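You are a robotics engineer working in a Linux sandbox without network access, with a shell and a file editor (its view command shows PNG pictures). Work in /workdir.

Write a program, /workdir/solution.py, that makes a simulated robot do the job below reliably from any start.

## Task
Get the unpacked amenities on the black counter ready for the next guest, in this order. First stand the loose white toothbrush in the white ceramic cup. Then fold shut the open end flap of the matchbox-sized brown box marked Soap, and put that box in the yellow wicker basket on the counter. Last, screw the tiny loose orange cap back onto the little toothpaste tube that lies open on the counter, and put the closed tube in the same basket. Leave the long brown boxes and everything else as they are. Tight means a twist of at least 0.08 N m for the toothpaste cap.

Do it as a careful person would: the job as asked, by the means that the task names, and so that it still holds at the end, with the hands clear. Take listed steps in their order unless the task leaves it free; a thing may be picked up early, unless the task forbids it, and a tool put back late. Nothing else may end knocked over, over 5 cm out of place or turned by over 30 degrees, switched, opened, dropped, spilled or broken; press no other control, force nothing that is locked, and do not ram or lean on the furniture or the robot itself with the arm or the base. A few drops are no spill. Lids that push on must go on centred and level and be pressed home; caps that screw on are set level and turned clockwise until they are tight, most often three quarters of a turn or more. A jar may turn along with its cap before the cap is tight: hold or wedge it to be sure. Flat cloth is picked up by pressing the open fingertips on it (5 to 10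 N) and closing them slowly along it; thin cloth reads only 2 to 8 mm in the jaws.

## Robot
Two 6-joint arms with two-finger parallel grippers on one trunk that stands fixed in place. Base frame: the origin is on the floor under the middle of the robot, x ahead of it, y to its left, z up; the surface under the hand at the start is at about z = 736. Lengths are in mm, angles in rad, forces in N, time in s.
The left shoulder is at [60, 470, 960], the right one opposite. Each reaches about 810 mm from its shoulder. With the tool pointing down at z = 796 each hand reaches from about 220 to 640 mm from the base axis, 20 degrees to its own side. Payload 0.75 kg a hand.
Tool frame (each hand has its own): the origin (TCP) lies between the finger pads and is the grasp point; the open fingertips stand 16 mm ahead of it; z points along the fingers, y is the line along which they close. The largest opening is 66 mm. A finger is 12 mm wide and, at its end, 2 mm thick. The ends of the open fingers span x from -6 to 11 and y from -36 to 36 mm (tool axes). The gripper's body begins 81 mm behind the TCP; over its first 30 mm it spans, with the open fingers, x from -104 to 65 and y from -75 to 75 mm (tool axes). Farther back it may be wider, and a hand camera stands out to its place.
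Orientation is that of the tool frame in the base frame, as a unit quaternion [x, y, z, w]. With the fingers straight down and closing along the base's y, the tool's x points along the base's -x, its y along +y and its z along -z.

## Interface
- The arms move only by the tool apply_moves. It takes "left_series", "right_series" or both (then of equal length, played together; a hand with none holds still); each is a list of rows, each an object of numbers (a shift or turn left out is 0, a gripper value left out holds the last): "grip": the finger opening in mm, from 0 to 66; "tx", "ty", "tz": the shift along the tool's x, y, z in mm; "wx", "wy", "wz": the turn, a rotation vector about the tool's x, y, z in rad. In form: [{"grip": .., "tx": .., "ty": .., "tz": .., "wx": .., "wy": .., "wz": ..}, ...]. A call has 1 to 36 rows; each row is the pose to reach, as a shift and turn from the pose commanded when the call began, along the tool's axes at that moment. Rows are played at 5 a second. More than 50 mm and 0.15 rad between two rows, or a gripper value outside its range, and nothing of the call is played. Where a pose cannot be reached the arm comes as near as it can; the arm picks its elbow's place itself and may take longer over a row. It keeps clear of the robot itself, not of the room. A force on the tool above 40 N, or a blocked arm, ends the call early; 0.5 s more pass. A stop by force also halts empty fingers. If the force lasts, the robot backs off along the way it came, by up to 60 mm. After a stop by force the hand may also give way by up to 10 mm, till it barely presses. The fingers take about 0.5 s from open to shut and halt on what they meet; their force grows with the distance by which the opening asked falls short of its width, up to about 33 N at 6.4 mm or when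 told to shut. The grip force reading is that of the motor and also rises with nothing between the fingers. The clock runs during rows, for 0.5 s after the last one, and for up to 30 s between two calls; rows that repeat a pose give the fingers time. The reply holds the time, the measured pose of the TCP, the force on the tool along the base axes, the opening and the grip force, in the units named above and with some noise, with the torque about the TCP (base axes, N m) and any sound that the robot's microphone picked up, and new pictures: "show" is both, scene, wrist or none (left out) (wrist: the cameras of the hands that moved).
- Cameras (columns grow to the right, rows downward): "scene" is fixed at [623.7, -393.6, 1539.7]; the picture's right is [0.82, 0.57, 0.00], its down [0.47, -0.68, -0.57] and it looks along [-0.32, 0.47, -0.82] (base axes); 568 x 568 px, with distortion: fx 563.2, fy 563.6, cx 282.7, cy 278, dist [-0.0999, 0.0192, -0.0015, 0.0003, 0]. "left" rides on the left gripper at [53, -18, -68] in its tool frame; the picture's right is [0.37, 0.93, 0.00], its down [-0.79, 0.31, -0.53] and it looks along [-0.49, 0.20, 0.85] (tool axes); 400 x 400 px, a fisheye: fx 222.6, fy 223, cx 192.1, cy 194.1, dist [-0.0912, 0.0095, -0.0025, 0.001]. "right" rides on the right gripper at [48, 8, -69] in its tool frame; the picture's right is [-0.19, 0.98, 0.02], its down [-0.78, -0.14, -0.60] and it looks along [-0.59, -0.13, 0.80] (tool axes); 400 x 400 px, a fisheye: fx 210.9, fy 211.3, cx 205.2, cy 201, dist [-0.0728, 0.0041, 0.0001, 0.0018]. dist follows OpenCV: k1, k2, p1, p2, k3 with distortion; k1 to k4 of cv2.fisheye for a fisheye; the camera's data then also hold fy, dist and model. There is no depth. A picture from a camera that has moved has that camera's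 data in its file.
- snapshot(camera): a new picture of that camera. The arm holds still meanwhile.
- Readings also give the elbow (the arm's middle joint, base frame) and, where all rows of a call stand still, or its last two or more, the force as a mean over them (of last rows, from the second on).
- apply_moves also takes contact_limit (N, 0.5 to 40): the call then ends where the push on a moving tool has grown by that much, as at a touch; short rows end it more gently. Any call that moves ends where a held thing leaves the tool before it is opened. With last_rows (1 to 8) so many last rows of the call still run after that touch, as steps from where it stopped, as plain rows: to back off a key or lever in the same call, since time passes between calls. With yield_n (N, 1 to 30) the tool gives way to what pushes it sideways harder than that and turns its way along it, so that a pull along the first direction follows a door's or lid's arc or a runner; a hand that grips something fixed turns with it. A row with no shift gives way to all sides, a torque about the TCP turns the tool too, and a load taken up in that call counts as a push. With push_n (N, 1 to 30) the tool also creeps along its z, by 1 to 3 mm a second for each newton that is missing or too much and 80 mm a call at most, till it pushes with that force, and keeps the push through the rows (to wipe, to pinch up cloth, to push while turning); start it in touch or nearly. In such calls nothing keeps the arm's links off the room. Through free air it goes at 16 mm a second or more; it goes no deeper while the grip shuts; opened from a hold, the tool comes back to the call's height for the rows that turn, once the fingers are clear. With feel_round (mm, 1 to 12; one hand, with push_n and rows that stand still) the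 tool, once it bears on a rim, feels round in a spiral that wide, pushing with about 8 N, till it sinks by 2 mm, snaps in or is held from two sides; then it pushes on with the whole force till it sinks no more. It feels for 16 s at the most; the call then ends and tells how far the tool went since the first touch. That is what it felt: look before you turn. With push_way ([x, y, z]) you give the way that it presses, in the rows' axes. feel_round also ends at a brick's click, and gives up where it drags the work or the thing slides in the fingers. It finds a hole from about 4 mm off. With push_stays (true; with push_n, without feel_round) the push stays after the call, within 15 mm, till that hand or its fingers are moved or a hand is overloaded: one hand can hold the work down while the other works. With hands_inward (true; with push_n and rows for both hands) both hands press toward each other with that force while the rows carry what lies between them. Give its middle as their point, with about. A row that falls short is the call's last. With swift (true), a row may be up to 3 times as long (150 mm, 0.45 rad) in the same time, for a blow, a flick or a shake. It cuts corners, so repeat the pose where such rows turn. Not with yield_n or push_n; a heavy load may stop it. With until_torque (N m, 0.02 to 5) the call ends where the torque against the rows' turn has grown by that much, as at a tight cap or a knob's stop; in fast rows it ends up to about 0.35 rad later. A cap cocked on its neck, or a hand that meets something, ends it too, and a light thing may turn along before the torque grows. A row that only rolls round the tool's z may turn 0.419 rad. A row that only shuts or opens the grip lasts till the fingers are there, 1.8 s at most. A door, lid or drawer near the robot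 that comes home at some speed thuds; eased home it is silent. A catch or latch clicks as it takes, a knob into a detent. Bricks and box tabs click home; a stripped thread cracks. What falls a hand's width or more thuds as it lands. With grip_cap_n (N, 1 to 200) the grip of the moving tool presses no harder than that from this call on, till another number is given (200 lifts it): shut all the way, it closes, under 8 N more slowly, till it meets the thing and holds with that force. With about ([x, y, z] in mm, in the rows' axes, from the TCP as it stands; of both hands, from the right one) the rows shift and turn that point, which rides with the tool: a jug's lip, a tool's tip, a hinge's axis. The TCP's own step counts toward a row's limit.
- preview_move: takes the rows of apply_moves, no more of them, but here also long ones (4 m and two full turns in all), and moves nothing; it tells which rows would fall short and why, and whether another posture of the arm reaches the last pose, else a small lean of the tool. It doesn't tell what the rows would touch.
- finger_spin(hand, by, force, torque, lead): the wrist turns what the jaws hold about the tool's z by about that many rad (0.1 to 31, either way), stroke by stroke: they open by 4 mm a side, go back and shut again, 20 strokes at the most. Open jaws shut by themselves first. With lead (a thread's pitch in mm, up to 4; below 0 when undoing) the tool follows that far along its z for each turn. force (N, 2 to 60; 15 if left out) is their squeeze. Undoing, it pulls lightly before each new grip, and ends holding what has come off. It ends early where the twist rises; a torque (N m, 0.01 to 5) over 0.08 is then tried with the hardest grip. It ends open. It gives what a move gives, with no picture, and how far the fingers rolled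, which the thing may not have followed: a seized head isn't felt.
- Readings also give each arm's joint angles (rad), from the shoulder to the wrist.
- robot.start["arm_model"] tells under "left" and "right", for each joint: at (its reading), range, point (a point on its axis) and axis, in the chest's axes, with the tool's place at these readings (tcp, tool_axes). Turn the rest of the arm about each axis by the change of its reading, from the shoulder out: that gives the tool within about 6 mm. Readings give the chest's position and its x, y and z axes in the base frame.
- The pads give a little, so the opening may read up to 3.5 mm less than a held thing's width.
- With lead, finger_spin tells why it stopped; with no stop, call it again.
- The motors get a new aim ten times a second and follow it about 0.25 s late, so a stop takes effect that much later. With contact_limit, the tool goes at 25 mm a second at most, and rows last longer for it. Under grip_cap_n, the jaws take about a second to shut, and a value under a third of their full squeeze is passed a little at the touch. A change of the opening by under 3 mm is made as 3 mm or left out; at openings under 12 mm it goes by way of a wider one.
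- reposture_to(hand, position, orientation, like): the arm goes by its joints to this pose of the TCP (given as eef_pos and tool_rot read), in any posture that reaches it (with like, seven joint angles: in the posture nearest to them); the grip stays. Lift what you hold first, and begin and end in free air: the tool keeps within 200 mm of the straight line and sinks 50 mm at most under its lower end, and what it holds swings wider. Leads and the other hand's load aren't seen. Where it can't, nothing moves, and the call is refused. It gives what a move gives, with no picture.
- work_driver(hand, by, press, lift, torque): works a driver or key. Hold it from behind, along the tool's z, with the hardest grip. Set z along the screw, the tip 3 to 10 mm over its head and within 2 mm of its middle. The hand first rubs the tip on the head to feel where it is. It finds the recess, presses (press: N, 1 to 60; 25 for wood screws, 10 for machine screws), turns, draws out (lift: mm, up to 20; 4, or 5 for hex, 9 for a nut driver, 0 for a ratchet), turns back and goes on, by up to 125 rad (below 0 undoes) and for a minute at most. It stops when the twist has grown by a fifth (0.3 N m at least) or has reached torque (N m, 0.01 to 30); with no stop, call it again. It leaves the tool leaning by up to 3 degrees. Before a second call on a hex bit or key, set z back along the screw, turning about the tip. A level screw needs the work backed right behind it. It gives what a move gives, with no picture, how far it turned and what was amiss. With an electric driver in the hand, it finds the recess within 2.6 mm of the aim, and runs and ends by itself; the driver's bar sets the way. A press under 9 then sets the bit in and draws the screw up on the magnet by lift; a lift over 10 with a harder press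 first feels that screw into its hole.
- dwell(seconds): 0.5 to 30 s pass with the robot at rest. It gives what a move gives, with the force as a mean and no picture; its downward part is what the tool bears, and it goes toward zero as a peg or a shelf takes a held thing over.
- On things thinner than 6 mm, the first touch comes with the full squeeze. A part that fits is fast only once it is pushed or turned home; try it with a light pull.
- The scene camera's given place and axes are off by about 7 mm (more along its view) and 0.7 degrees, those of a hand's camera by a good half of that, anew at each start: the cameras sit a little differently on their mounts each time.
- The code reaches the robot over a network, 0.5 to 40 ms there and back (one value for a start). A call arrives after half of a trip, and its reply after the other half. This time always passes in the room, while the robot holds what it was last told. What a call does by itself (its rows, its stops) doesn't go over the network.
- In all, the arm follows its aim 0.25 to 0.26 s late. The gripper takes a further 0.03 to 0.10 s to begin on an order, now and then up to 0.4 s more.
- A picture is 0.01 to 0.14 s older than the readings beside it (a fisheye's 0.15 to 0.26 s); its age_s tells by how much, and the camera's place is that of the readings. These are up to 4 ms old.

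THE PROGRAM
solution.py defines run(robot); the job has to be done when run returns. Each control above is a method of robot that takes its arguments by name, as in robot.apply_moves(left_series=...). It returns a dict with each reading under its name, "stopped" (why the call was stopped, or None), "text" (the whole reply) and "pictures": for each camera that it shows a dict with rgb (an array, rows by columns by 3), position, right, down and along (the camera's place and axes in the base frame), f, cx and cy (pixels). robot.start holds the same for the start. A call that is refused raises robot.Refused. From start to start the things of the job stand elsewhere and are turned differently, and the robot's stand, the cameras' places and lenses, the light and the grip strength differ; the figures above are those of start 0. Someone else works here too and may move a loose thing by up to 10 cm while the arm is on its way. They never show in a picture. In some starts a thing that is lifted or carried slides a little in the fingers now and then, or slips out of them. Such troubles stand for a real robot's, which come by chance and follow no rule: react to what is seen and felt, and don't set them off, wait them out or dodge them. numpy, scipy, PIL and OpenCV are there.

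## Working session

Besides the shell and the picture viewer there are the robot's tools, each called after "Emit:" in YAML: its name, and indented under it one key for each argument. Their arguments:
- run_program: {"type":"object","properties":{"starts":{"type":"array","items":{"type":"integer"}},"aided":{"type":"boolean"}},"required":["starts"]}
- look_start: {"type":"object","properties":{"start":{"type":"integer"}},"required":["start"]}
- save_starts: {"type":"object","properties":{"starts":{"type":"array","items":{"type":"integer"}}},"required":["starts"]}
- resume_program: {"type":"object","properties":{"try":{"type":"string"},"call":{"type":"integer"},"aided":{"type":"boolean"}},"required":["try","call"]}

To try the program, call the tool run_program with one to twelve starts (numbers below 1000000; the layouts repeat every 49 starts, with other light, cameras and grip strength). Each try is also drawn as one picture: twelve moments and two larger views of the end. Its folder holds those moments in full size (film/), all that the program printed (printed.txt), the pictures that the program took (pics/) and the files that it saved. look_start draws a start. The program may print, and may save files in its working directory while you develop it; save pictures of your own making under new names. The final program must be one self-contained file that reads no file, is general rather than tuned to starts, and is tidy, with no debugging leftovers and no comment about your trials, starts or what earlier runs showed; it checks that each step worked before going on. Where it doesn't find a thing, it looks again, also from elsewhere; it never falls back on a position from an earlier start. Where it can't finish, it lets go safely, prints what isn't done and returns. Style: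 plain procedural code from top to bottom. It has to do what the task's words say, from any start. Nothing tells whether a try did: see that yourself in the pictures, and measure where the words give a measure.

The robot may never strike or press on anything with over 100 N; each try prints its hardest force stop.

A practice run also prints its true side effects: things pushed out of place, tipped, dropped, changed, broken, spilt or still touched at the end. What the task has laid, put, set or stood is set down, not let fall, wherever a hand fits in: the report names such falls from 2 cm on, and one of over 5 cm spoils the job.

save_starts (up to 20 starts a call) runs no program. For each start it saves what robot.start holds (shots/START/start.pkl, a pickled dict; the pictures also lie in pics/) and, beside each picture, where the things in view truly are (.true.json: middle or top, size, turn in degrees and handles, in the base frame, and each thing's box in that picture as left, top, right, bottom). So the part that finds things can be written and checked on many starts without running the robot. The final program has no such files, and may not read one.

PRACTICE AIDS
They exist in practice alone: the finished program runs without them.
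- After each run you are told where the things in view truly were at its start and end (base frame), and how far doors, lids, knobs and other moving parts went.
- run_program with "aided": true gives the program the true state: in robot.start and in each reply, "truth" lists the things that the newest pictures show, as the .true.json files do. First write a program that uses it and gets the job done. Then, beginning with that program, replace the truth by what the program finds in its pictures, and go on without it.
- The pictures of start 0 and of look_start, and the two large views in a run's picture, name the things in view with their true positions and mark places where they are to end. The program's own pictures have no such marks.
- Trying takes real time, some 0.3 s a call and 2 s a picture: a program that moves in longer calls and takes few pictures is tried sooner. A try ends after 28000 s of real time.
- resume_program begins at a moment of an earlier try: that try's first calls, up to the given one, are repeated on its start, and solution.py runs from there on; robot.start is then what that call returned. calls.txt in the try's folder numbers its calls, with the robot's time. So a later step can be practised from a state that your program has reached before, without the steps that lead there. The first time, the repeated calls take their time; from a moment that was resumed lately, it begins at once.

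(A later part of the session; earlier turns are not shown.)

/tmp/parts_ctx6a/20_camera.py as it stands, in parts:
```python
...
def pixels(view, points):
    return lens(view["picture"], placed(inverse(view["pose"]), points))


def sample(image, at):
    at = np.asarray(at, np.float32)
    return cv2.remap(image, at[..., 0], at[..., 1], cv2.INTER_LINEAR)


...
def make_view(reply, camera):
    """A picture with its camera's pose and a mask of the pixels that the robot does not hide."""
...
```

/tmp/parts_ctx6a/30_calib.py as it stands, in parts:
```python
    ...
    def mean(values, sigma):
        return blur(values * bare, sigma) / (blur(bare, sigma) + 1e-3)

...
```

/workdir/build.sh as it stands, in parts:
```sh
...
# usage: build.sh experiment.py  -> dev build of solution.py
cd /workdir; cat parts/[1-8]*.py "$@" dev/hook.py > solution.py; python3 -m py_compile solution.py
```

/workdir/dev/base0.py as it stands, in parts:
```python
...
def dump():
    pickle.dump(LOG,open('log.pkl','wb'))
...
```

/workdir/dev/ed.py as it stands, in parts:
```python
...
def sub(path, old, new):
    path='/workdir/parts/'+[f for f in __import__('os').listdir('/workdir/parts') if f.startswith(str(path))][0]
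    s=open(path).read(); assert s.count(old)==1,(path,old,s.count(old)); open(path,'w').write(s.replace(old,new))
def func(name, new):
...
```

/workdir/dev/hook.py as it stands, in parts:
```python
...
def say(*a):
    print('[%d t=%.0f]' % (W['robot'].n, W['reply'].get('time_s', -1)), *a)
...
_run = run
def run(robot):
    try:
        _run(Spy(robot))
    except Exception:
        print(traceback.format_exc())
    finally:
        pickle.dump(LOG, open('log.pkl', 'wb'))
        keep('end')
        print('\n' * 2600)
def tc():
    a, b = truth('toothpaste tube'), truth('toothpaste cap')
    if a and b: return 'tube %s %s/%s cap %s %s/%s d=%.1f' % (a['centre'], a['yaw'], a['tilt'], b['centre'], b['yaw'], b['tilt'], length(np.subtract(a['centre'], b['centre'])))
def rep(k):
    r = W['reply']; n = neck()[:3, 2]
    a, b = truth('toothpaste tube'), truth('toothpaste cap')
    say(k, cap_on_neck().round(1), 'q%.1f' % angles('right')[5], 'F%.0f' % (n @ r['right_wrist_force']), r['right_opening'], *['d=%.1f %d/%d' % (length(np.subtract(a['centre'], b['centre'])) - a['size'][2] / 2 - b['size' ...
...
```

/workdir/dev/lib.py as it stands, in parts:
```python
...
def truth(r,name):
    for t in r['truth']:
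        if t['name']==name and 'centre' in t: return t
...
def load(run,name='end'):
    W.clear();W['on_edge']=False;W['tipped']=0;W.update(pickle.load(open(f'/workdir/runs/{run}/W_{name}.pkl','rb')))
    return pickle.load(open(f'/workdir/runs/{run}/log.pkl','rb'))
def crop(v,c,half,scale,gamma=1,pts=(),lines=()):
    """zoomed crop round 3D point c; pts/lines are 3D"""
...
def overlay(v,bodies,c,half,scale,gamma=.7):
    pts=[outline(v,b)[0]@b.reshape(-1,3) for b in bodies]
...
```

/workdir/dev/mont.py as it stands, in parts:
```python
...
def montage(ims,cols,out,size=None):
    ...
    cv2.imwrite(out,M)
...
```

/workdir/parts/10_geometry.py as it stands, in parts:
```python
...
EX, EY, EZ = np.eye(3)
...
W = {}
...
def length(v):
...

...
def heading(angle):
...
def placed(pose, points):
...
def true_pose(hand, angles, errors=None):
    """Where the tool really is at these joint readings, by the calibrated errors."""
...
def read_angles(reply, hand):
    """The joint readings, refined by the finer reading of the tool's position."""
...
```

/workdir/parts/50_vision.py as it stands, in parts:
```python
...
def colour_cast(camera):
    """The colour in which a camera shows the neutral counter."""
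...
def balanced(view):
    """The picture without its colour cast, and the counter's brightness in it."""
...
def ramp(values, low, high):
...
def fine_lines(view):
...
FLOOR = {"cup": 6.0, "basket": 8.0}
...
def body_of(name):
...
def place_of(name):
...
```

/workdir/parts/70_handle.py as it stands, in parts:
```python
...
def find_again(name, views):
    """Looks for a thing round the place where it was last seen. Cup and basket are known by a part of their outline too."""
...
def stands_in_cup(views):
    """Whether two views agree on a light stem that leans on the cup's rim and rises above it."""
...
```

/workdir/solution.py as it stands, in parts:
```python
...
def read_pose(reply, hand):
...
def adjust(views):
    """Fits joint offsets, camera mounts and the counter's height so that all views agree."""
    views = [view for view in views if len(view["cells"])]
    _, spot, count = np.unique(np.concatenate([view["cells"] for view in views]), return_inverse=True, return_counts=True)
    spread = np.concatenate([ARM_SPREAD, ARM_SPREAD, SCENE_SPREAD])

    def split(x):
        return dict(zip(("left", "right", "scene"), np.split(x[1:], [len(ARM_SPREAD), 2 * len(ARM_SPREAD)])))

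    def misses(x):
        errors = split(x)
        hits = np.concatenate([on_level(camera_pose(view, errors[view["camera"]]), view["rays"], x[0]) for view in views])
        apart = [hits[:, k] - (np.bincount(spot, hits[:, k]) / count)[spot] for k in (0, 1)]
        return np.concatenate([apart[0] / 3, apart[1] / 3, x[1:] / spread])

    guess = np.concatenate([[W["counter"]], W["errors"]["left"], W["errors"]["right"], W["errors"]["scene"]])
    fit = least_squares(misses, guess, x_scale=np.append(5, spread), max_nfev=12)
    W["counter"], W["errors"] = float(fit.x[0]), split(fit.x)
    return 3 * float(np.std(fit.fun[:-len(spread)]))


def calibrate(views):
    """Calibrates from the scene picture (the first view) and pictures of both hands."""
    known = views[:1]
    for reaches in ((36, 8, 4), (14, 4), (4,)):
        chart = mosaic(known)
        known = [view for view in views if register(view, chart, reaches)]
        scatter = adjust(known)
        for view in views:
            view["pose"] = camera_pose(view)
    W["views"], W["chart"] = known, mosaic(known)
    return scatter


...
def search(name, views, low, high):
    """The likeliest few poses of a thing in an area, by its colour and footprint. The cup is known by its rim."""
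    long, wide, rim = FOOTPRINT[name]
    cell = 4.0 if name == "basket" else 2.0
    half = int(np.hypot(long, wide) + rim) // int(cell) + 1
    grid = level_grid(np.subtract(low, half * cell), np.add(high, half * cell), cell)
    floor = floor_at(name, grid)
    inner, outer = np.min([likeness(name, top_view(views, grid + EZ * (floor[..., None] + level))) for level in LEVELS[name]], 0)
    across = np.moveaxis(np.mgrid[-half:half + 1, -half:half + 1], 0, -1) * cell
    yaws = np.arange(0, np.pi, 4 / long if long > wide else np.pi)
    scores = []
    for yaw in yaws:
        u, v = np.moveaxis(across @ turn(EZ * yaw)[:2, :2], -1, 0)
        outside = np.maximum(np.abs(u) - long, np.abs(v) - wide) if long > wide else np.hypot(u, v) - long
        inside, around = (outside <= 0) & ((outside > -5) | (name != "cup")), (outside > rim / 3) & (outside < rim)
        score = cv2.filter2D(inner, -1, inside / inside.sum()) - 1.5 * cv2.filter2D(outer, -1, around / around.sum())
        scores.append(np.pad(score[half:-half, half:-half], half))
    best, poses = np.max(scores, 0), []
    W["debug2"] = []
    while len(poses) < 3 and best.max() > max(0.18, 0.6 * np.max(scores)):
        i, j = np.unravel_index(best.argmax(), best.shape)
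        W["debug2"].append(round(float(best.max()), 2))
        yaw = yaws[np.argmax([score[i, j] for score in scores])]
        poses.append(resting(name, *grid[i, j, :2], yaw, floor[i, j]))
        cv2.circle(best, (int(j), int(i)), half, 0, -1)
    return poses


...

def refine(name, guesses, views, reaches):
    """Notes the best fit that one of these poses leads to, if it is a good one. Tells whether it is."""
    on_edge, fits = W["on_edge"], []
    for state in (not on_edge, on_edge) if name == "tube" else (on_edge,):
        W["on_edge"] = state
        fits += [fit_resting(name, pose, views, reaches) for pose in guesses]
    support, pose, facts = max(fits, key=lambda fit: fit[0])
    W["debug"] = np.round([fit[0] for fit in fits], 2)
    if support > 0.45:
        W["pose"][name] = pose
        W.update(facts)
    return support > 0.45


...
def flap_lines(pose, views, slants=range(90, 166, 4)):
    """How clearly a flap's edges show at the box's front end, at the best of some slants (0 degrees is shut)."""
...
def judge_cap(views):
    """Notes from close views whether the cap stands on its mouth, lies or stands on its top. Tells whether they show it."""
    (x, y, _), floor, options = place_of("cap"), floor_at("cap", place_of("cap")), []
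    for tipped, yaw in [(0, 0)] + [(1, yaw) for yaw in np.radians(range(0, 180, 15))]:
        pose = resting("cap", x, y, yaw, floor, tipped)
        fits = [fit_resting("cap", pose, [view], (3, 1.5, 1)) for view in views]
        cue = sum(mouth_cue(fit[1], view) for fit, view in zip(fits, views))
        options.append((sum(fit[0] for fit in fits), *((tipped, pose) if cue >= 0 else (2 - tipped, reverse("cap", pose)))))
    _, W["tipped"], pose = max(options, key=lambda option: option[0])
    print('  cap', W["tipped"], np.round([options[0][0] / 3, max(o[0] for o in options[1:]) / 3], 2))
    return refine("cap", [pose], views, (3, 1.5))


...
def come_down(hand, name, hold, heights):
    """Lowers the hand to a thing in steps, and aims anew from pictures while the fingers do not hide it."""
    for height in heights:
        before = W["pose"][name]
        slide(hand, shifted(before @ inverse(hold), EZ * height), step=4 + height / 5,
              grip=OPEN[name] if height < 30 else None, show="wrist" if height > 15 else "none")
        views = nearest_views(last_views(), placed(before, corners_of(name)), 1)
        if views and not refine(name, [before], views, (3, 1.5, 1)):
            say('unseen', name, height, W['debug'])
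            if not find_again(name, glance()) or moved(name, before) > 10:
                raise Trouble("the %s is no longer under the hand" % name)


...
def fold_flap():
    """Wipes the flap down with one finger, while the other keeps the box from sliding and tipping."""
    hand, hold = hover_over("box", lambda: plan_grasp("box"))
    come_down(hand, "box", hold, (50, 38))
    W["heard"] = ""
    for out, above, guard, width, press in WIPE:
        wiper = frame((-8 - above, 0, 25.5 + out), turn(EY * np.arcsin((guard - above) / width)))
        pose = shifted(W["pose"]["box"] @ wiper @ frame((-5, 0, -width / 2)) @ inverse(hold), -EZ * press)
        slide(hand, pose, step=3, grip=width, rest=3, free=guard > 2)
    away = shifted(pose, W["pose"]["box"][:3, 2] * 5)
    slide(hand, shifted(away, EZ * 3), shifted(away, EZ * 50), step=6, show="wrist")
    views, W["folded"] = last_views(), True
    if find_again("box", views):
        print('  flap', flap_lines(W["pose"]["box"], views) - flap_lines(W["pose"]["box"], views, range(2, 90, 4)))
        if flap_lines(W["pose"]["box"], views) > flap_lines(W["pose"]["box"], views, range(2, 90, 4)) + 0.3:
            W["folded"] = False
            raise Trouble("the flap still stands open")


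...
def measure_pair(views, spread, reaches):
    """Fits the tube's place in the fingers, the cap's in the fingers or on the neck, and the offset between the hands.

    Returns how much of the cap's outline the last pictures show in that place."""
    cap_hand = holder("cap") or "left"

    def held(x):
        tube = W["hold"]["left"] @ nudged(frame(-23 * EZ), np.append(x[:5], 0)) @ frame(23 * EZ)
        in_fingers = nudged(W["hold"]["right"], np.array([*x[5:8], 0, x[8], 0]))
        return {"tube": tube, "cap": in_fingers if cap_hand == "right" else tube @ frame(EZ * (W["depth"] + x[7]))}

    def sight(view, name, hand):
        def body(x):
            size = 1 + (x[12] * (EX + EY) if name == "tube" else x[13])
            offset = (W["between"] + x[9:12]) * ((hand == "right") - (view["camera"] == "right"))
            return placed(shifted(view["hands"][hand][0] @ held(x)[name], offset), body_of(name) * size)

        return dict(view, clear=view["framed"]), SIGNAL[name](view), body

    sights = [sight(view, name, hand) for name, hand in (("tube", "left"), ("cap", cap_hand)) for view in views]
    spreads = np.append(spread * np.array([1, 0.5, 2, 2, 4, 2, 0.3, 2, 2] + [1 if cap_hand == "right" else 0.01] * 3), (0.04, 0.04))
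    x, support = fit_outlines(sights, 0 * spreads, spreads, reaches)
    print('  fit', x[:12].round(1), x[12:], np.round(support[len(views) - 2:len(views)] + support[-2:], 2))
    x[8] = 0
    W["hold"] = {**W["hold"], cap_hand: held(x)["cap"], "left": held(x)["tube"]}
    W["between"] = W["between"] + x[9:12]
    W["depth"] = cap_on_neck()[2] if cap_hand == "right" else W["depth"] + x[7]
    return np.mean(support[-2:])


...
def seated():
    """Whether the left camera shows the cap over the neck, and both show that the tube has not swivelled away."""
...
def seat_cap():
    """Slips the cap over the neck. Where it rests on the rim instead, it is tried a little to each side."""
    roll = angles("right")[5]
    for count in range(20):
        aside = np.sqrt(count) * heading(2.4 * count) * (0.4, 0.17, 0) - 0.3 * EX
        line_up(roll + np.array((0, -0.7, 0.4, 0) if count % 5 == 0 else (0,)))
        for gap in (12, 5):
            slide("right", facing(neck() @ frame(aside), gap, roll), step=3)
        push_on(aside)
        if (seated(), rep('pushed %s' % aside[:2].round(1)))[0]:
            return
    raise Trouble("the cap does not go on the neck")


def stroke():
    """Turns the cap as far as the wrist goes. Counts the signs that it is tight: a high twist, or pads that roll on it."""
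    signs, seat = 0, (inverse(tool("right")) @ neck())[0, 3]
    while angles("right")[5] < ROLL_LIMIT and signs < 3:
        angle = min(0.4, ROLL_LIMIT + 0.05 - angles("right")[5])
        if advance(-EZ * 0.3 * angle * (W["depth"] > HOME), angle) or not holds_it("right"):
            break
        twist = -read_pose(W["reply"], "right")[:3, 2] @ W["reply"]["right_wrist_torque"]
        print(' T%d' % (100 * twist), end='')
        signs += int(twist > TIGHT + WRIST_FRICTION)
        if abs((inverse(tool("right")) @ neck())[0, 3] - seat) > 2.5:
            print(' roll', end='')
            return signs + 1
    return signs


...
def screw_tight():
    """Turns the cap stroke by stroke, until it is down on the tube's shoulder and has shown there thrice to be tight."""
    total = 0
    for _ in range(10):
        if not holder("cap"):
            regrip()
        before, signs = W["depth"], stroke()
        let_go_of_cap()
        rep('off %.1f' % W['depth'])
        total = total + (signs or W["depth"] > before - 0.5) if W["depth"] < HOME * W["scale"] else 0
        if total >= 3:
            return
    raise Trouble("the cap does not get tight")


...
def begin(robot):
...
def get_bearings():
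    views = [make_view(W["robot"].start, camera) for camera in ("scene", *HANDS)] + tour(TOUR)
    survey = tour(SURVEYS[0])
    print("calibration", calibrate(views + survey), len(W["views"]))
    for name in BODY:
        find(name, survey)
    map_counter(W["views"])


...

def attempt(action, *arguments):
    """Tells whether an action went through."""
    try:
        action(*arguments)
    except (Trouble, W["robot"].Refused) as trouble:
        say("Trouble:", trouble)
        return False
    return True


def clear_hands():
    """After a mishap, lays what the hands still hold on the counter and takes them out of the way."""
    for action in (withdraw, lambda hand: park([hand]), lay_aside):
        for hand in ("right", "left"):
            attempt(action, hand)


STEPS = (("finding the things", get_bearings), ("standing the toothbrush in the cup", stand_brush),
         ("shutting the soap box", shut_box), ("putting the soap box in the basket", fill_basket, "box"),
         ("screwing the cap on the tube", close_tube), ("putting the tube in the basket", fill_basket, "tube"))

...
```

```bash
cd /workdir && for s in 54 56 57 65; do echo "== $s"; grep -v '^$' runs/052_start$s/printed.txt | grep -v '^  fit' | head -40; done; cat dev/lib.py; cat dev/p.py
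```

```text
== 54
calibration 0.4338321144506321 26
[12 t=38] KEEP s0
[27 t=90] Trouble injected brush [ 621. -118.  950.]
  [28] {'heard': 'thud'}
[29 t=93] Trouble: injected
  in cup 3.0
[36 t=109] KEEP s1
  flap -0.9556704809964329
  [58] {'heard': 'click'}
[60 t=152] KEEP s2
[64 t=160] Trouble injected box [524.  97. 809.]
[66 t=166] Trouble: injected
[89 t=212] KEEP s3
[89 t=212] DONE
[89 t=212] KEEP end
== 56
calibration 0.41337928322238887 26
[12 t=39] KEEP s0
[24 t=85] Trouble injected brush [ 575. -232.  965.]
[26 t=88] Trouble: injected
  in cup 0.7660416
  in cup 2.1755652
[35 t=109] KEEP s1
  flap -0.6296088430885454
  [57] {'heard': 'click'}
[59 t=155] KEEP s2
[63 t=163] Trouble injected box [467.   3. 811.]
[65 t=170] Trouble: injected
[88 t=220] KEEP s3
[88 t=220] DONE
[88 t=220] KEEP end
== 57
calibration 0.4087423188369308 26
[12 t=39] KEEP s0
[23 t=82] Trouble injected brush [ 555. -242.  957.]
  [24] {'heard': 'thud'}
[25 t=86] Trouble: injected
  in cup 0.8188927
  in cup 1.2588098
  in cup 1.2612484
[39 t=121] Trouble: cannot see the brush standing in the cup
[51 t=158] unseen brush 20 [0.44]
[52 t=159] Trouble: the brush is no longer under the hand
  in cup 0.75604236
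  in cup 1.2017195
  in cup 1.3129406
[68 t=201] Trouble: cannot see the brush standing in the cup
[74 t=217] unseen brush 20 [0.43]
[75 t=218] Trouble: the brush is no longer under the hand
  in cup 0.95009923
  in cup 1.3235922
  in cup 1.5230064
[91 t=260] Trouble: cannot see the brush standing in the cup
[97 t=275] unseen brush 20 [0.43]
[98 t=276] Trouble: the brush is no longer under the hand
Not done: standing the toothbrush in the cup; shutting the soap box; putting the soap box in the basket; screwing the cap on the tube; putting the tube in the basket
[104 t=290] KEEP end
== 65
calibration 0.3937675704266054 26
[12 t=39] KEEP s0
[27 t=91] Trouble injected brush [ 442. -233.  974.]
  [28] {'heard': 'thud'}
[29 t=94] Trouble: injected
  in cup 1.8155909
[34 t=102] KEEP s1
  flap -0.9176302402643275
  [57] {'heard': 'click'}
[59 t=154] KEEP s2
[60 t=158] Trouble injected box [501. 129. 842.]
[62 t=165] Trouble: injected
[85 t=215] KEEP s3
[85 t=215] DONE
[85 t=215] KEEP end
import glob,pickle,sys,time,json,os
for f in sorted(glob.glob('/workdir/parts/*.py')): exec(compile(open(f).read(),f,'exec'))
sys.path.insert(0,'/workdir/dev')
from mont import montage
np.set_printoptions(suppress=True,linewidth=200,precision=2)
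def offline(start):
    W.clear();W['arm']={h:read_arm(start,h) for h in HANDS};W['errors']={'left':np.zeros(len(ARM_SPREAD)),'right':np.zeros(len(ARM_SPREAD)),'scene':np.zeros(6)};W['counter']=736.;W['reply']=start
def truth(r,name):
    for t in r['truth']:
        if t['name']==name and 'centre' in t: return t
def aims(L):
    A={h:read_pose(L[0][2],h) for h in HANDS};out=[]
    for n,k,r in L:
        for h in HANDS:
            if h+'_series' in k and n=='apply_moves':
                w=k[h+'_series'][-1];v=[w.get(a,0) for a in ROW_KEYS];A[h]=read_pose(r,h) if r['stopped'] else A[h]@frame(v[:3],turn(v[3:]))
        out.append(dict(A))
    return out
def load(run,name='end'):
    W.clear();W['on_edge']=False;W['tipped']=0;W.update(pickle.load(open(f'/workdir/runs/{run}/W_{name}.pkl','rb')))
    return pickle.load(open(f'/workdir/runs/{run}/log.pkl','rb'))
def crop(v,c,half,scale,gamma=1,pts=(),lines=()):
    """zoomed crop round 3D point c; pts/lines are 3D"""
    u=pixels(v,np.array(c,float)) if len(c)==3 else np.array(c,float);n=int(2*half*scale)
    M=np.array([[scale,0,n/2-scale*u[0]],[0,scale,n/2-scale*u[1]]])
    im=cv2.warpAffine(v['picture']['rgb'][...,::-1].copy(),M,(n,n),flags=cv2.INTER_CUBIC)
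    im=(255*(im/255.)**gamma).astype(np.uint8)
    f=lambda P:np.round((pixels(v,np.array(P,float))-u)*scale+n/2).astype(np.int32)
    for p in (f(pts) if len(pts) else ()):cv2.circle(im,tuple(map(int,p)),1,(0,0,255),-1)
    for l in lines:cv2.polylines(im,[f(l)],False,(0,255,0),1)
    return im
def allviews(L,n=None):
    return [dict(make_view(r,c),i=i) for i,(_,_,r) in enumerate(L[:n]) for c in r['pictures'] if 'time_s' in r]
def show(t): return (255*np.clip(t[...,::-1]/6,0,1)**.7).astype(np.uint8)
def jac(h,q):
    P=forward(h,q);return np.array([np.r_[(forward(h,q+s)[:3,3]-P[:3,3])/1000,turn_of(forward(h,q+s)[:3,:3]@P[:3,:3].T)]*1e5 for s in np.eye(6)*1e-5]).T
def taus(r,h):
    return jac(h,read_angles(r,h)).T@np.r_[r.get(h+'_mean force',r[h+'_wrist_force']),r[h+'_wrist_torque']]
def overlay(v,bodies,c,half,scale,gamma=.7):
    pts=[outline(v,b)[0]@b.reshape(-1,3) for b in bodies]
    return crop(v,c,half,scale,gamma,pts=np.concatenate(pts))
COL=[(255,0,0),(0,160,0),(0,0,255),(200,0,200),(0,170,220),(180,180,0),(0,0,0),(120,120,120)]
def plot(Y,w=1000,h=260,lo=None,hi=None):
    Y=np.array(Y,float);lo=Y.min() if lo is None else lo;hi=Y.max() if hi is None else hi;im=np.full((h,w,3),255,np.uint8)
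    cv2.line(im,(0,int((hi)/(hi-lo)*(h-1))),(w,int((hi)/(hi-lo)*(h-1))),(220,220,220))
    for k,y in enumerate(Y.T):cv2.polylines(im,[np.c_[np.linspace(0,w-1,len(y)),(hi-y)/(hi-lo)*(h-1)].astype(np.int32)],False,COL[k%8],1,cv2.LINE_AA)
    cv2.putText(im,'%.2f..%.2f'%(lo,hi),(3,12),0,.4,(0,0,0));return im
# usage: p.py run first last [cams] [size] [half]: montage of the program's pictures
exec(open('/workdir/dev/lib.py').read())
run=sys.argv[1];L=load(run);a,b=int(sys.argv[2]),int(sys.argv[3])
cams=sys.argv[4] if len(sys.argv)>4 else 'lr';size=int(sys.argv[5]) if len(sys.argv)>5 else 200;half=float(sys.argv[6]) if len(sys.argv)>6 else 130
ims=[]
for i,(_,k,r) in enumerate(L):
    if a<=i<=b:
        for c in r['pictures']:
            if c[0] in cams:
                v=make_view(r,c)
                im=crop(v,[310,330],230,size/460,.7) if c=='scene' else crop(v,placed(v['hands'][c][0],[0,0,20]) if half<200 else [200,200],half,size/2/half,.7)
                cv2.putText(im,'%d%s'%(i,c[0]),(3,12),0,.45,(0,255,255));ims.append(im)
montage(ims,min(len(ims),1000//size),'/tmp/a.png')
```

```bash
cd /workdir && grep -H 'in cup' runs/*/printed.txt | awk '{print $1,$4}' | sed 's/runs.//; s/.printed.txt://' | awk '{printf "%s %.2f; ", $1, $2}'; ls runs | tail -40 | tr '\n' ' '; du -sh runs
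```

```text
037_start10 1.61; 037_start10 2.95; 037_start12 2.99; 037_start13 3.00; 037_start15 3.00; 037_start16 1.71; 037_start16 2.01; 037_start5 2.99; 039_start10 1.39; 039_start10 2.94; 039_start12 2.70; 039_start16 1.75; 039_start16 3.00; 039_start5 2.79; 044_start0 3.00; 044_start1 2.81; 044_start11 3.00; 044_start17 3.00; 044_start18 2.95; 044_start2 2.80; 044_start61 3.00; 044_start7 2.45; 045_start0 2.78; 045_start11 2.98; 045_start3 0.56; 045_start3 3.00; 045_start4 2.46; 045_start6 3.00; 045_start61 3.00; 045_start8 2.98; 045_start9 2.63; 047_start13 2.70; 047_start14 0.51; 047_start14 3.00; 047_start15 3.00; 047_start19 0.96; 047_start19 2.95; 047_start6 3.00; 047_start61 2.99; 051_start57 2.95; 051_start59 2.86; 052_start54 3.00; 052_start56 0.77; 052_start56 2.18; 052_start57 0.82; 052_start57 1.26; 052_start57 1.26; 052_start57 0.76; 052_start57 1.20; 052_start57 1.31; 052_start57 0.95; 052_start57 1.32; 052_start57 1.52; 052_start65 1.82; 044_start11 044_start17 044_start18 044_start2 044_start61 044_start7 045_start0 045_start11 045_start3 045_start4 045_start6 045_start61 045_start8 045_start9 046_start1 046_start13 046_start14 046_start7 047_start13 047_start14 047_start15 047_start19 047_start6 047_start61 048_start49 048_start50 048_start51 048_start52 048_start53 049_start50 050_start50 051_start54 051_start56 051_start57 051_start59 051_start65 052_start54 052_start56 052_start57 052_start65 22G	runs
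```

```bash
cd /workdir && df -h . | tail -1; cat > dev/cupx.py <<'EOF'
exec(open('/workdir/dev/lib.py').read())
def stems_():
    return [np.outer(np.linspace(1.05, 1.45, 9), 29 * (heading(way) + heading(way + askew)) + EZ * rise)
             + EZ * FLOOR["cup"] - 29 * heading(way + askew)
             for way in np.radians(range(0, 360, 3)) for askew in np.linspace(-0.75, 0.75, 7) for rise in (89, 94, 99)]
ims=[]
for run,calls in (('052_start56',(33,34,35)),('052_start65',(34,)),('052_start54',(36,))):
    L=load(run,'s1')
    views=[make_view(L[i][2],c) for i in calls for c in L[i][2]['pictures']]
    S=placed(W['pose']['cup'],stems_())
    sc=np.array([np.sort(sample(fine_lines(v),pixels(v,S))*sample(v['clear'],pixels(v,S)),1)[:,2] for v in views])
    k=np.sort(sc,0)[-2].argmax()
    print(run,[v['camera'] for v in views],sc[:,k])
    for j in np.argsort(-sc[:,k])[:3]:
        v=views[j];c=W['pose']['cup'][:3,3]+EZ*100
        half=90*v['picture']['f']/length(c-v['pose'][:3,3])
        ims.append(crop(v,c,half,110/half,.8,pts=S[k]))
montage(ims,3,'/tmp/a.png')
EOF
python3 dev/cupx.py
```

```text
/dev/vda        252G   25G   57G  31% /
052_start56 ['right', 'left', 'right', 'left', 'scene', 'right', 'left'] [2.89 0.01 0.   0.   0.   0.   2.18]
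052_start65 ['scene', 'right', 'left'] [0.   1.82 2.46]
052_start54 ['scene', 'right', 'left'] [3.   2.26 3.  ]
```

View /tmp/a.png

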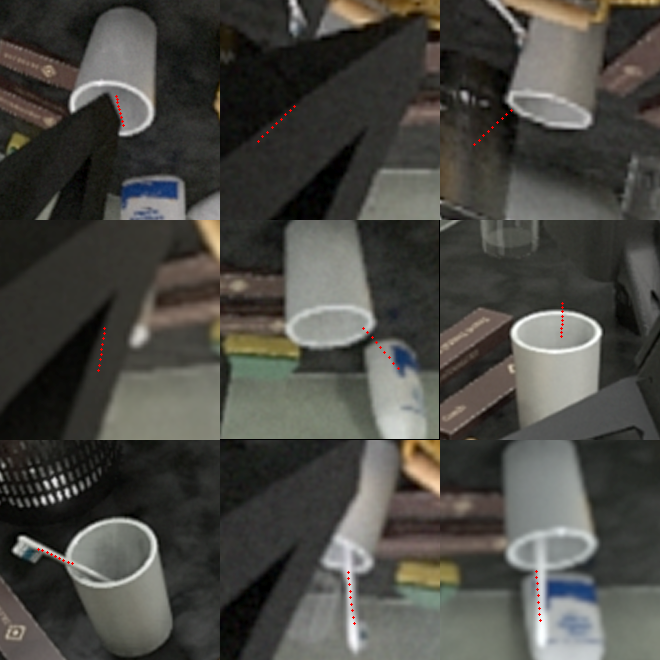

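```bash
cd /workdir && cat > dev/cupset.py <<'EOF'
# collect view sets for the in-cup test
exec(open('/workdir/dev/lib.py').read())
out=[]
for d in sorted(glob.glob('runs/0[345]*')):
    run=os.path.basename(d)
    if run[:3] not in ('039','044','045','047','051','052') or not os.path.exists(d+'/W_s0.pkl'): continue
    L=load(run,'s0')
    sets=[]
    for i,(n,k,r) in enumerate(L[:120]):
        if i>=11 and 'scene' in r['pictures'] and len(r['pictures'])==3:
            b,c=truth(r,'toothbrush'),truth(r,'cup') or truth(r,'ceramic cup')
            if i==11 and run[-1]=='0':print([t['name'] for t in r['truth']][:30]) if not out else 0
            sets.append((i,b,c))
    out.append((run,sets))
    print(run,[(i,b and round(b['centre'][2])) for i,b,c in sets][:9])
    if len(out)>2:break
EOF
python3 dev/cupset.py
```

```text
039_start10 [(12, 744), (13, 744), (16, 744), (26, 945), (33, 824), (36, 824), (37, 824), (39, 824), (52, 824)]
039_start12 [(12, 747), (13, 747), (15, 747), (25, 947), (32, 822), (33, 822), (35, 822), (48, 822), (58, 822)]
039_start16 [(12, 737), (13, 737), (16, 737), (26, 947), (28, 946), (34, 819), (37, 819), (38, 819), (40, 819)]
```

```bash
cd /workdir && cat > dev/cupset.py <<'EOF'
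# collect view sets for the in-cup test
exec(open('/workdir/dev/lib.py').read())
out=[]
for d in sorted(glob.glob('runs/0[345]*')):
    run=os.path.basename(d)
    if run[:3] not in ('039','044','045','047','051','052') or not os.path.exists(d+'/W_s0.pkl'): continue
    L=load(run,'s0');W['folded']=False
    npos=nneg=0
    for i,(n,k,r) in enumerate(L[:110]):
        if i>=11 and len(r['pictures'])==3:
            b=truth(r,'toothbrush')
            if not b or b['centre'][2]>850: continue
            pos=b['centre'][2]>800
            if (npos if pos else nneg)>=(3 if pos else 6): continue
            j=i
            while len(L[j-1][2]['pictures'])==2 and 'scene' not in L[j-1][2]['pictures'] and i-j<(2 if i<13 else 3): j-=1
            views=[make_view(L[m][2],c) for m in range(j,i+1) for c in L[m][2]['pictures']]
            if not find_again('cup',views): continue
            for v in views: balanced(v); v['balanced']=(v['balanced'][0].astype(np.float16),v['balanced'][1])
            npos+=pos;nneg+=not pos
            out.append((run,i,pos,npos,W['pose']['cup'].copy(),views))
    print(run,npos,nneg,end='; ',flush=True)
pickle.dump(out,open('/tmp/cupset.pkl','wb'))
EOF
time python3 dev/cupset.py; ls -la /tmp/cupset.pkl
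```

```text
039_start10 3 3; 039_start12 3 3; 039_start16 3 3; 039_start5 3 3; 044_start0 3 3; 044_start1 3 3; 044_start11 3 5; 044_start17 3 3; 044_start18 3 3; 044_start2 3 3; 044_start61 3 3; 044_start7 3 3; 045_start0 3 3; 045_start11 3 5; 045_start3 3 3; 045_start4 3 3; 045_start6 3 5; 045_start61 3 3; 045_start8 3 3; 045_start9 3 3; 047_start13 3 4; 047_start14 3 4; 047_start15 3 4; 047_start19 3 4; 047_start6 3 4; 047_start61 3 5; 051_start54 3 4; 051_start56 0 6; 051_start57 3 6; 051_start59 3 4; 051_start65 0 6; 052_start54 3 3; 052_start56 0 6; 052_start57 0 6; 052_start65 0 6; -rw-r--r-- 1 agent agent 1702367143 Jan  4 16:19 /tmp/cupset.pklbash:  9453 Killed                     python3 dev/cupset.py

real	1m10.820s
user	0m23.715s
sys	0m22.337s
```

```bash
cd /workdir && rm /tmp/cupset.pkl && mkdir -p /tmp/cupset && python3 - <<'EOF'
s=open('dev/cupset.py').read()
s=s.replace("            for v in views: balanced(v); v['balanced']=(v['balanced'][0].astype(np.float16),v['balanced'][1])\n","            for v in views: v['level']=balanced(v)[1]; v['cast']=colour_cast(v['camera']); del v['balanced']\n")
s=s.replace("    print(run,npos,nneg,end='; ',flush=True)\npickle.dump(out,open('/tmp/cupset.pkl','wb'))","    pickle.dump(out,open('/tmp/cupset/%s.pkl'%run,'wb'));out=[]")
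open('dev/cupset.py','w').write(s)
EOF
python3 dev/cupset.py; du -sh /tmp/cupset
cat > dev/cuptest.py <<'EOF'
exec(open('/workdir/dev/lib.py').read())
stems = np.array([np.outer(np.linspace(1.05, 1.5, 10), 29 * (heading(way) + heading(way + askew)) + EZ * rise)
             + EZ * FLOOR["cup"] - 29 * heading(way + askew)
             for way in np.radians(range(0, 360, 3)) for askew in np.linspace(-0.75, 0.75, 7) for rise in (89, 94, 99)])
R=[]
for f in sorted(glob.glob('/tmp/cupset/*.pkl')):
    for run,i,pos,n,cup,views in pickle.load(open(f,'rb')):
        S=placed(cup,stems);A=[];B=[];D=[]
        for v in views:
            v['balanced']=v['picture']['rgb'].astype(np.float32)/v['cast'],v['level']
            at=pixels(v,S);free=sample(v['free'],at);clear=sample(v['clear'],at)
            im=v['balanced'][0].min(2)/v['level']
            white=sample(ramp(im,1.5,3),at)
            near=sample(ramp(cv2.dilate(im,np.ones((3,3))),1.5,2.5),at)
            fl=sample(fine_lines(v),at)
            A.append(np.sort(fl*clear,1)[:,2]);B.append(np.sort(fl*clear*white,1)[:,2]);D.append((free*(1-near)).mean(1))
        a=np.sort(A,0)[-2];b=np.sort(B,0)[-2];d=np.max(D,0)
        R.append((run,i,pos,n,len(views),a.max(),b.max(),(b*(d<0.3)).max()))
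pickle.dump(R,open('/tmp/cupR.pkl','wb'))
for k in (5,6,7):
    neg=np.sort([r[k] for r in R if not r[2]]);p=np.sort([r[k] for r in R if r[2] and r[4]==3]);p2=np.sort([r[k] for r in R if r[2] and r[4]>3])
    print(k,'neg',len(neg),neg[-8:],'pos3',len(p),p[:20],'postour',p2[:8])
EOF
time python3 dev/cuptest.py
```

```text
994M	/tmp/cupset
5 neg 138 [1.64 1.68 1.69 1.79 2.2  2.21 2.3  2.59] pos3 85 [0.33 0.46 0.52 0.53 0.6  0.67 0.88 1.45 1.84 1.89 2.08 2.14 2.22 2.22 2.22 2.31 2.34 2.36 2.36 2.36] postour [2.77 2.88 2.97 3.   3.  ]
6 neg 138 [1.2  1.27 1.36 1.46 1.5  1.61 1.64 1.64] pos3 85 [0.   0.   0.   0.   0.6  0.65 0.66 0.67 0.88 0.95 1.84 1.89 2.03 2.04 2.06 2.07 2.08 2.09 2.11 2.11] postour [2.57 2.88 2.97 3.   3.  ]
7 neg 138 [0.88 0.89 0.96 1.2  1.27 1.46 1.5  1.61] pos3 85 [0.   0.   0.   0.   0.6  0.65 0.66 0.67 0.88 0.95 1.84 1.89 2.03 2.04 2.06 2.07 2.08 2.09 2.11 2.11] postour [2.57 2.88 2.97 3.   3.  ]
real	0m11.281s
user	0m11.205s
sys	0m0.184s
```

```bash
cd /workdir && rm -rf /tmp/cupset && cat dev/ed.py && python3 - <<'EOF'
exec(open('dev/ed.py').read())
func('stands_in_cup','''def stands_in_cup(views):
    """Whether two views agree on a white stem that leans on the cup's rim and rises above it."""
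    if not find_again("cup", views):
        return False
    stems = [np.outer(np.linspace(1.05, 1.5, 10), 29 * (heading(way) + heading(way + askew)) + EZ * rise)
             + EZ * FLOOR["cup"] - 29 * heading(way + askew)
             for way in np.radians(range(0, 360, 3)) for askew in np.linspace(-0.75, 0.75, 7) for rise in (89, 94, 99)]
    scores = []
    for view in views:
        image, level = balanced(view)
        white_lines = fine_lines(view) * ramp(image.min(2) / level, 1.5, 3) * view["clear"]
        scores.append(np.sort(sample(white_lines, pixels(view, placed(W["pose"]["cup"], stems))), 1)[:, 2])
    print('  in cup', np.sort(scores, 0)[-2].max())
    return np.sort(scores, 0)[-2].max() > 1.9
''')
EOF
cat > /tmp/t.py <<'EOF'
exec(open('/workdir/dev/lib.py').read())
L=load('052_start57')
print({n:place_of(n) for n in W['pose']}, W['pose']['brush'][:3,2])
ims=[]
for i in (45,46,47,48,49,50,51):
    for c in L[i][2]['pictures']:
        if c!='scene' and len(ims)<8:
            v=make_view(L[i][2],c);p=place_of('brush');half=110*v['picture']['f']/length(p-v['pose'][:3,3])
            im=overlay(v,[placed(W['pose']['brush'],body_of('brush'))],p,half,110/half);cv2.putText(im,'%d%s'%(i,c[0]),(3,12),0,.45,(0,255,255));ims.append(im)
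montage(ims,4,'/tmp/a.png')
EOF
python3 /tmp/t.py
```

```text
import re
def sub(path, old, new):
    path='/workdir/parts/'+[f for f in __import__('os').listdir('/workdir/parts') if f.startswith(str(path))][0]
    s=open(path).read(); assert s.count(old)==1,(path,old,s.count(old)); open(path,'w').write(s.replace(old,new))
def func(name, new):
    import glob
    for path in glob.glob('/workdir/parts/*.py'):
        s=open(path).read()
        if '\ndef %s('%name in s:
            a=s.index('\ndef %s('%name)+1; m=re.search(r'\n\n\n|\Z', s[a:]); b=a+m.end()
            open(path,'w').write(s[:a]+(new.strip('\n')+'\n\n\n' if new.strip() else '')+s[b:]); return
    raise Exception('no '+name)
{'brush': array([ 707.65, -315.11,  736.79]), 'tube': array([362.05, -59.25, 739.89]), 'cap': array([326.45, -72.38, 738.51]), 'box': array([347.68, 149.74, 741.29]), 'cup': array([ 587.21, -197.81,  783.79]), 'basket': array([525.9 ,  -2.05, 757.29])} [-0.98  0.18  0.  ]
```

View /tmp/a.png

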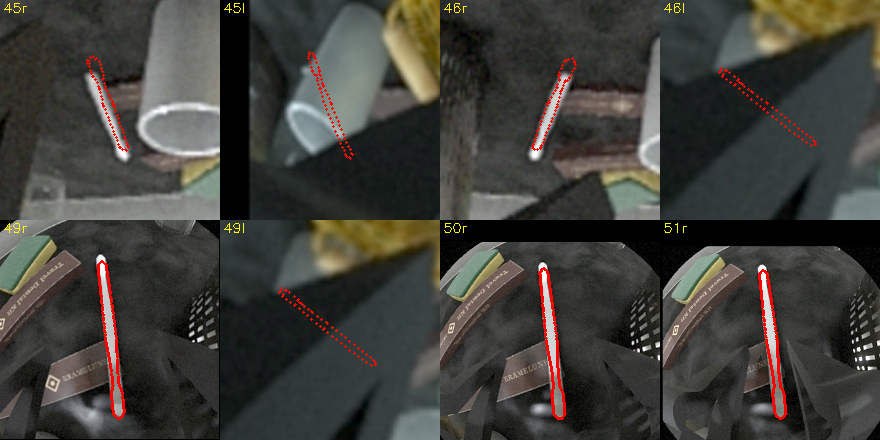

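```bash
cd /workdir && cat dev/h.py; for s in 56 54 65; do echo == $s; python3 dev/h.py 052_start$s 'soap box' 58 90; done; ls runs/052_start56
```

```text
# h.py run name first last: true pose of a thing per picture call, in the nearest tool's axes
exec(open('/workdir/dev/lib.py').read())
L=load(sys.argv[1]);name=sys.argv[2]
for i,(_,k,r) in enumerate(L):
    t=truth(r,name)
    if t and r['pictures'] and int(sys.argv[3])<=i<=int(sys.argv[4]):
        P={h:true_pose(h,read_angles(r,h)) for h in HANDS};h=min(HANDS,key=lambda h:length(P[h][:3,3]-t['centre']))
        print(i,np.array(t['centre']).astype(int),t['yaw'],t.get('tilt'),h[0],placed(inverse(P[h]),t['centre']).round(0),r[h+'_opening'])
== 56
62 [471  -4 825] -151.0 15 l [ 0. -1. 16.] 52.7
71 [468  -2 744] -152.0 0 r [-95. 117. 355.] 66.0
73 [468  -2 744] -152.0 0 r [25.  2. 76.] 66.0
74 [468  -2 744] -152.0 0 r [15.  1. 48.] 66.0
75 [468  -2 744] -152.0 0 r [ 9.  1. 30.] 66.0
82 [471 -23 819] -151.0 0 r [ 3. -0. 11.] 36.4
88 [471 -22 744] -151.0 0 r [-73.  94. 362.] 66.0
== 54
63 [521  97 826] -151.0 2 l [ 5. -2. 12.] 52.9
72 [521  96 749] -151.0 0 l [-80.  -7. 359.] 66.0
74 [521  96 749] -151.0 0 l [27.  1. 75.] 66.0
75 [521  96 749] -151.0 0 l [20. -1. 50.] 66.0
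76 [521  96 749] -151.0 0 l [13. -2. 32.] 66.0
83 [523  96 824] -150.0 1 l [ 4. -2. 13.] 52.6
89 [524  95 749] -150.0 0 l [-78. -10. 363.] 65.7
== 65
68 [469 147 739] -177.0 180 l [-18.   4. 323.] 65.9
70 [469 147 739] -177.0 180 l [25.  7. 79.] 65.9
71 [469 147 739] -177.0 180 l [14.  7. 50.] 65.9
72 [469 147 739] -177.0 180 l [ 7.  7. 32.] 65.9
79 [584  73 827] -105.0 171 l [-2. -0. 19.] 52.6
85 [586  72 746] -105.0 180 l [-132.    5.  398.] 65.9
W_end.pkl
W_s0.pkl
W_s1.pkl
W_s2.pkl
W_s3.pkl
calls.txt
film
film.png
log.pkl
pics
printed.txt
solution.py
```

```bash
cd /workdir && cat > /tmp/t.py <<'EOF'
exec(open('/workdir/dev/lib.py').read())
for run,h,a,b in (('052_start56','right',76,88),('052_start56','left',60,66),('052_start54','left',61,67)):
    L=load(run);print(run,W['counter'])
    for i in range(a,b+1):
        r=L[i][2];P=true_pose(h,read_angles(r,h))
        print(i,r['time_s'],P[:3,3].round(),P[:3,2],r[h+'_opening'],r[h+'_grasp_force'],r.get('heard'))
EOF
python3 /tmp/t.py
```

```text
052_start56 729.001339967555
76 193.4 [467.  -2. 766.] [ 0.3   0.16 -0.94] 66.0 0.0 None
77 195.1 [466.  -3. 759.] [ 0.3   0.16 -0.94] 66.0 0.0 None
78 196.7 [467.  -2. 758.] [ 0.3   0.16 -0.94] 66.0 0.1 None
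79 199.8 [467.  -2. 756.] [ 0.31  0.17 -0.94] 36.4 5.7 None
80 202.3 [467.  -4. 809.] [ 0.3   0.16 -0.94] 36.4 5.8 None
81 204.2 [470. -23. 830.] [ 0.29  0.17 -0.94] 36.4 5.6 None
82 204.9 [470. -23. 830.] [ 0.29  0.17 -0.94] 36.4 6.1 None
83 207.6 [469. -22. 774.] [ 0.3   0.17 -0.94] 36.4 6.1 None
84 209.8 [470. -22. 761.] [ 0.3   0.17 -0.94] 36.4 5.6 None
85 212.3 [469. -22. 761.] [ 0.3   0.16 -0.94] 66.0 0.0 None
86 215.1 [470. -22. 825.] [ 0.29  0.16 -0.94] 66.0 0.1 None
87 219.3 [ 298. -250.  995.] [ 0.48  0.32 -0.81] 66.0 0.0 None
88 220.0 [ 298. -250.  995.] [ 0.48  0.32 -0.81] 66.0 0.1 None
052_start56 729.001339967555
60 159.7 [458.   9. 843.] [ 0.26 -0.4  -0.88] 52.7 6.8 None
61 161.2 [468.   3. 839.] [ 0.25 -0.43 -0.87] 52.7 6.3 None
62 162.0 [468.   3. 839.] [ 0.25 -0.43 -0.87] 52.7 6.5 None
63 163.2 [467.   3. 811.] [ 0.24 -0.43 -0.87] 52.7 6.2 None
64 165.0 [467.   3. 811.] [ 0.24 -0.43 -0.87] 65.6 0.0 None
65 170.1 [467.   3. 811.] [ 0.24 -0.43 -0.87] 0.7 0.1 None
66 171.3 [467.   3. 811.] [ 0.24 -0.43 -0.87] 0.7 0.0 None
052_start54 735.2986556565813
61 157.1 [523.  98. 839.] [ 0.16 -0.29 -0.94] 52.9 4.8 None
62 157.8 [523.  98. 839.] [ 0.16 -0.29 -0.94] 52.9 4.3 None
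63 158.5 [523.  98. 839.] [ 0.16 -0.29 -0.94] 52.9 4.9 None
64 159.7 [524.  97. 809.] [ 0.16 -0.3  -0.94] 52.9 4.2 None
65 161.0 [524.  97. 807.] [ 0.16 -0.3  -0.94] 65.8 0.1 None
66 165.9 [523.  98. 805.] [ 0.15 -0.3  -0.94] 0.0 25.7 None
67 167.0 [523.  98. 805.] [ 0.15 -0.3  -0.94] 0.0 25.3 None
```

```bash
cd /workdir && cp -r parts /tmp/parts_ctx7a && python3 - <<'EOF'
exec(open('dev/ed.py').read())
sub(50,'    W["debug2"] = []\n','')
sub(50,'        W["debug2"].append(round(float(best.max()), 2))\n','')
sub(50,'    W["debug"] = np.round([fit[0] for fit in fits], 2)\n','')
sub(50,'def refine(name, guesses, views, reaches):','def refine(name, guesses, views, reaches, enough=0.45):')
sub(50,'    if support > 0.45:\n','    if support > enough:\n')
sub(50,'    return support > 0.45\n','    return support > enough\n')
sub(50,"    print('  cap', W[\"tipped\"], np.round([options[0][0] / 3, max(o[0] for o in options[1:]) / 3], 2))\n",'')
sub(70,"    print('  in cup', np.sort(scores, 0)[-2].max())\n",'')
sub(70,"""        if views and not refine(name, [before], views, (3, 1.5, 1)):
            say('unseen', name, height, W['debug'])
""","""        if views and not refine(name, [before], views, (3, 1.5, 1), 0.35 if name == "brush" else 0.45):
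""")
sub(70,"""    if find_again("box", views):
        print('  flap', flap_lines(W["pose"]["box"], views) - flap_lines(W["pose"]["box"], views, range(2, 90, 4)))
""","""    if find_again("box", views):
""")
sub(80,"    print('  fit', x[:12].round(1), x[12:], np.round(support[len(views) - 2:len(views)] + support[-2:], 2))\n",'')
sub(80,"        if (seated(), rep('pushed %s' % aside[:2].round(1)))[0]:\n","        if seated():\n")
sub(80,"        print(' T%d' % (100 * twist), end='')\n",'')
sub(80,"            print(' roll', end='')\n",'')
sub(80,"        rep('off %.1f' % W['depth'])\n",'')
sub(85,'    print("calibration", calibrate(views + survey), len(W["views"]))\n','    calibrate(views + survey)\n')
sub(30,"        scatter = adjust(known)\n","        adjust(known)\n")
sub(30,"    return scatter\n","")
sub(30,"    return 3 * float(np.std(fit.fun[:-len(spread)]))\n","")
sub(85,'''    except (Trouble, W["robot"].Refused) as trouble:
        say("Trouble:", trouble)''','''    except (Trouble, W["robot"].Refused, LookupError, TypeError, ValueError, cv2.error) as trouble:
        print("Trouble:", trouble)''')
open('parts/90_run.py','w').write('''def run(robot):
    begin(robot)
    for number, (_, *step) in enumerate(STEPS):
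        for _ in range(4):
            if attempt(*step):
                break
            clear_hands()
        else:
            print("Not done:", "; ".join(words for words, *_ in STEPS[number:]))
            return
    print("The toothbrush stands in the cup; the shut soap box and the closed tube lie in the basket.")
''')
open('dev/hook.py','a').write('''
def attempt(action, *arguments):
    try:
        action(*arguments)
    except (Trouble, W["robot"].Refused) as trouble:
        say("Trouble:", trouble)
        return False
    return True
def _after(name, report):
    f = globals()[name]
    def g(*a, **k):
        out = f(*a, **k); report(out, *a); return out
    globals()[name] = g
_after('seated', lambda out: rep('pushed %s' % out))
_after('stroke', lambda out: print(' signs', out, end=''))
_after('advance', lambda out, s, a=0: a and print(' T%d' % (100 * -read_pose(W["reply"], "right")[:3, 2] @ W["reply"]["right_wrist_torque"]), end=''))
_after('let_go_of_cap', lambda out: rep('off %.1f' % W['depth']))
_after('judge_cap', lambda out, v: print('  cap', W['tipped'], out))
_after('stands_in_cup', lambda out, v: print('  in cup', out))
''')
EOF
grep -n 'print\|say(\|rep(' parts/*.py; sed -i 's#glob.glob(./workdir/parts/\*.py.)#glob.glob("/workdir/parts/[1-8]*.py")#' dev/lib.py; cat > final.sh <<'EOF'
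#!/bin/bash
cd /workdir; cat parts/*.py > solution.py; python3 -m py_compile solution.py; python3 -m pyflakes solution.py 2>/dev/null; wc solution.py
EOF
chmod +x final.sh; ./final.sh; cat dev/r.py; cat dev/o2.sh
```

```text
parts/50_vision.py:130:    """The likeliest few poses of a thing in an area, by its colour and footprint. The cup is known by its rim."""
parts/85_job.py:100:        print("Trouble:", trouble)
parts/90_run.py:9:            print("Not done:", "; ".join(words for words, *_ in STEPS[number:]))
parts/90_run.py:11:    print("The toothbrush stands in the cup; the shut soap box and the closed tube lie in the basket.")
 1691  9648 73541 solution.py
# r.py prefix: compact result per run from logs
exec(open('/workdir/dev/lib.py').read())
import re
for d in sorted(glob.glob('/workdir/runs/%s*'%sys.argv[1])):
    t=open(d+'/printed.txt',errors='replace').read();o=[]
    for l in t.splitlines():
        l=re.sub(r'\[ +','[',re.sub(r' +',' ',l.strip()))
        if re.search('Trouble|Not done|unseen|Error|DONE|thud|crack',l): o.append(l[:110])
        elif 'pushed' in l: o.append('P'+l.split('] ')[2].split()[-1]+'/'+''.join(l.split('d=')[1:]))
        elif ' off ' in l: o.append('o'+l.split()[3])
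        elif l.startswith('cap'): o.append(l)
    print(d.split('_start')[-1]+':',' | '.join(o))
#!/bin/bash
cd /workdir; n=${1:-$(ls runs | tail -1 | cut -c1-3)}
for d in runs/${n}*; do echo "== $d"; grep -av '^$' $d/printed.txt | grep -av KEEP | python3 -c "
import sys,re
o=''
for l in sys.stdin:
    l=re.sub(r'\[ +','[',re.sub(r' +',' ',l.rstrip()))
    if l.startswith(' creep'): o+=l[6:]
    else:
        if o: print(o); o=''
        print(l[:240])
"; done
```

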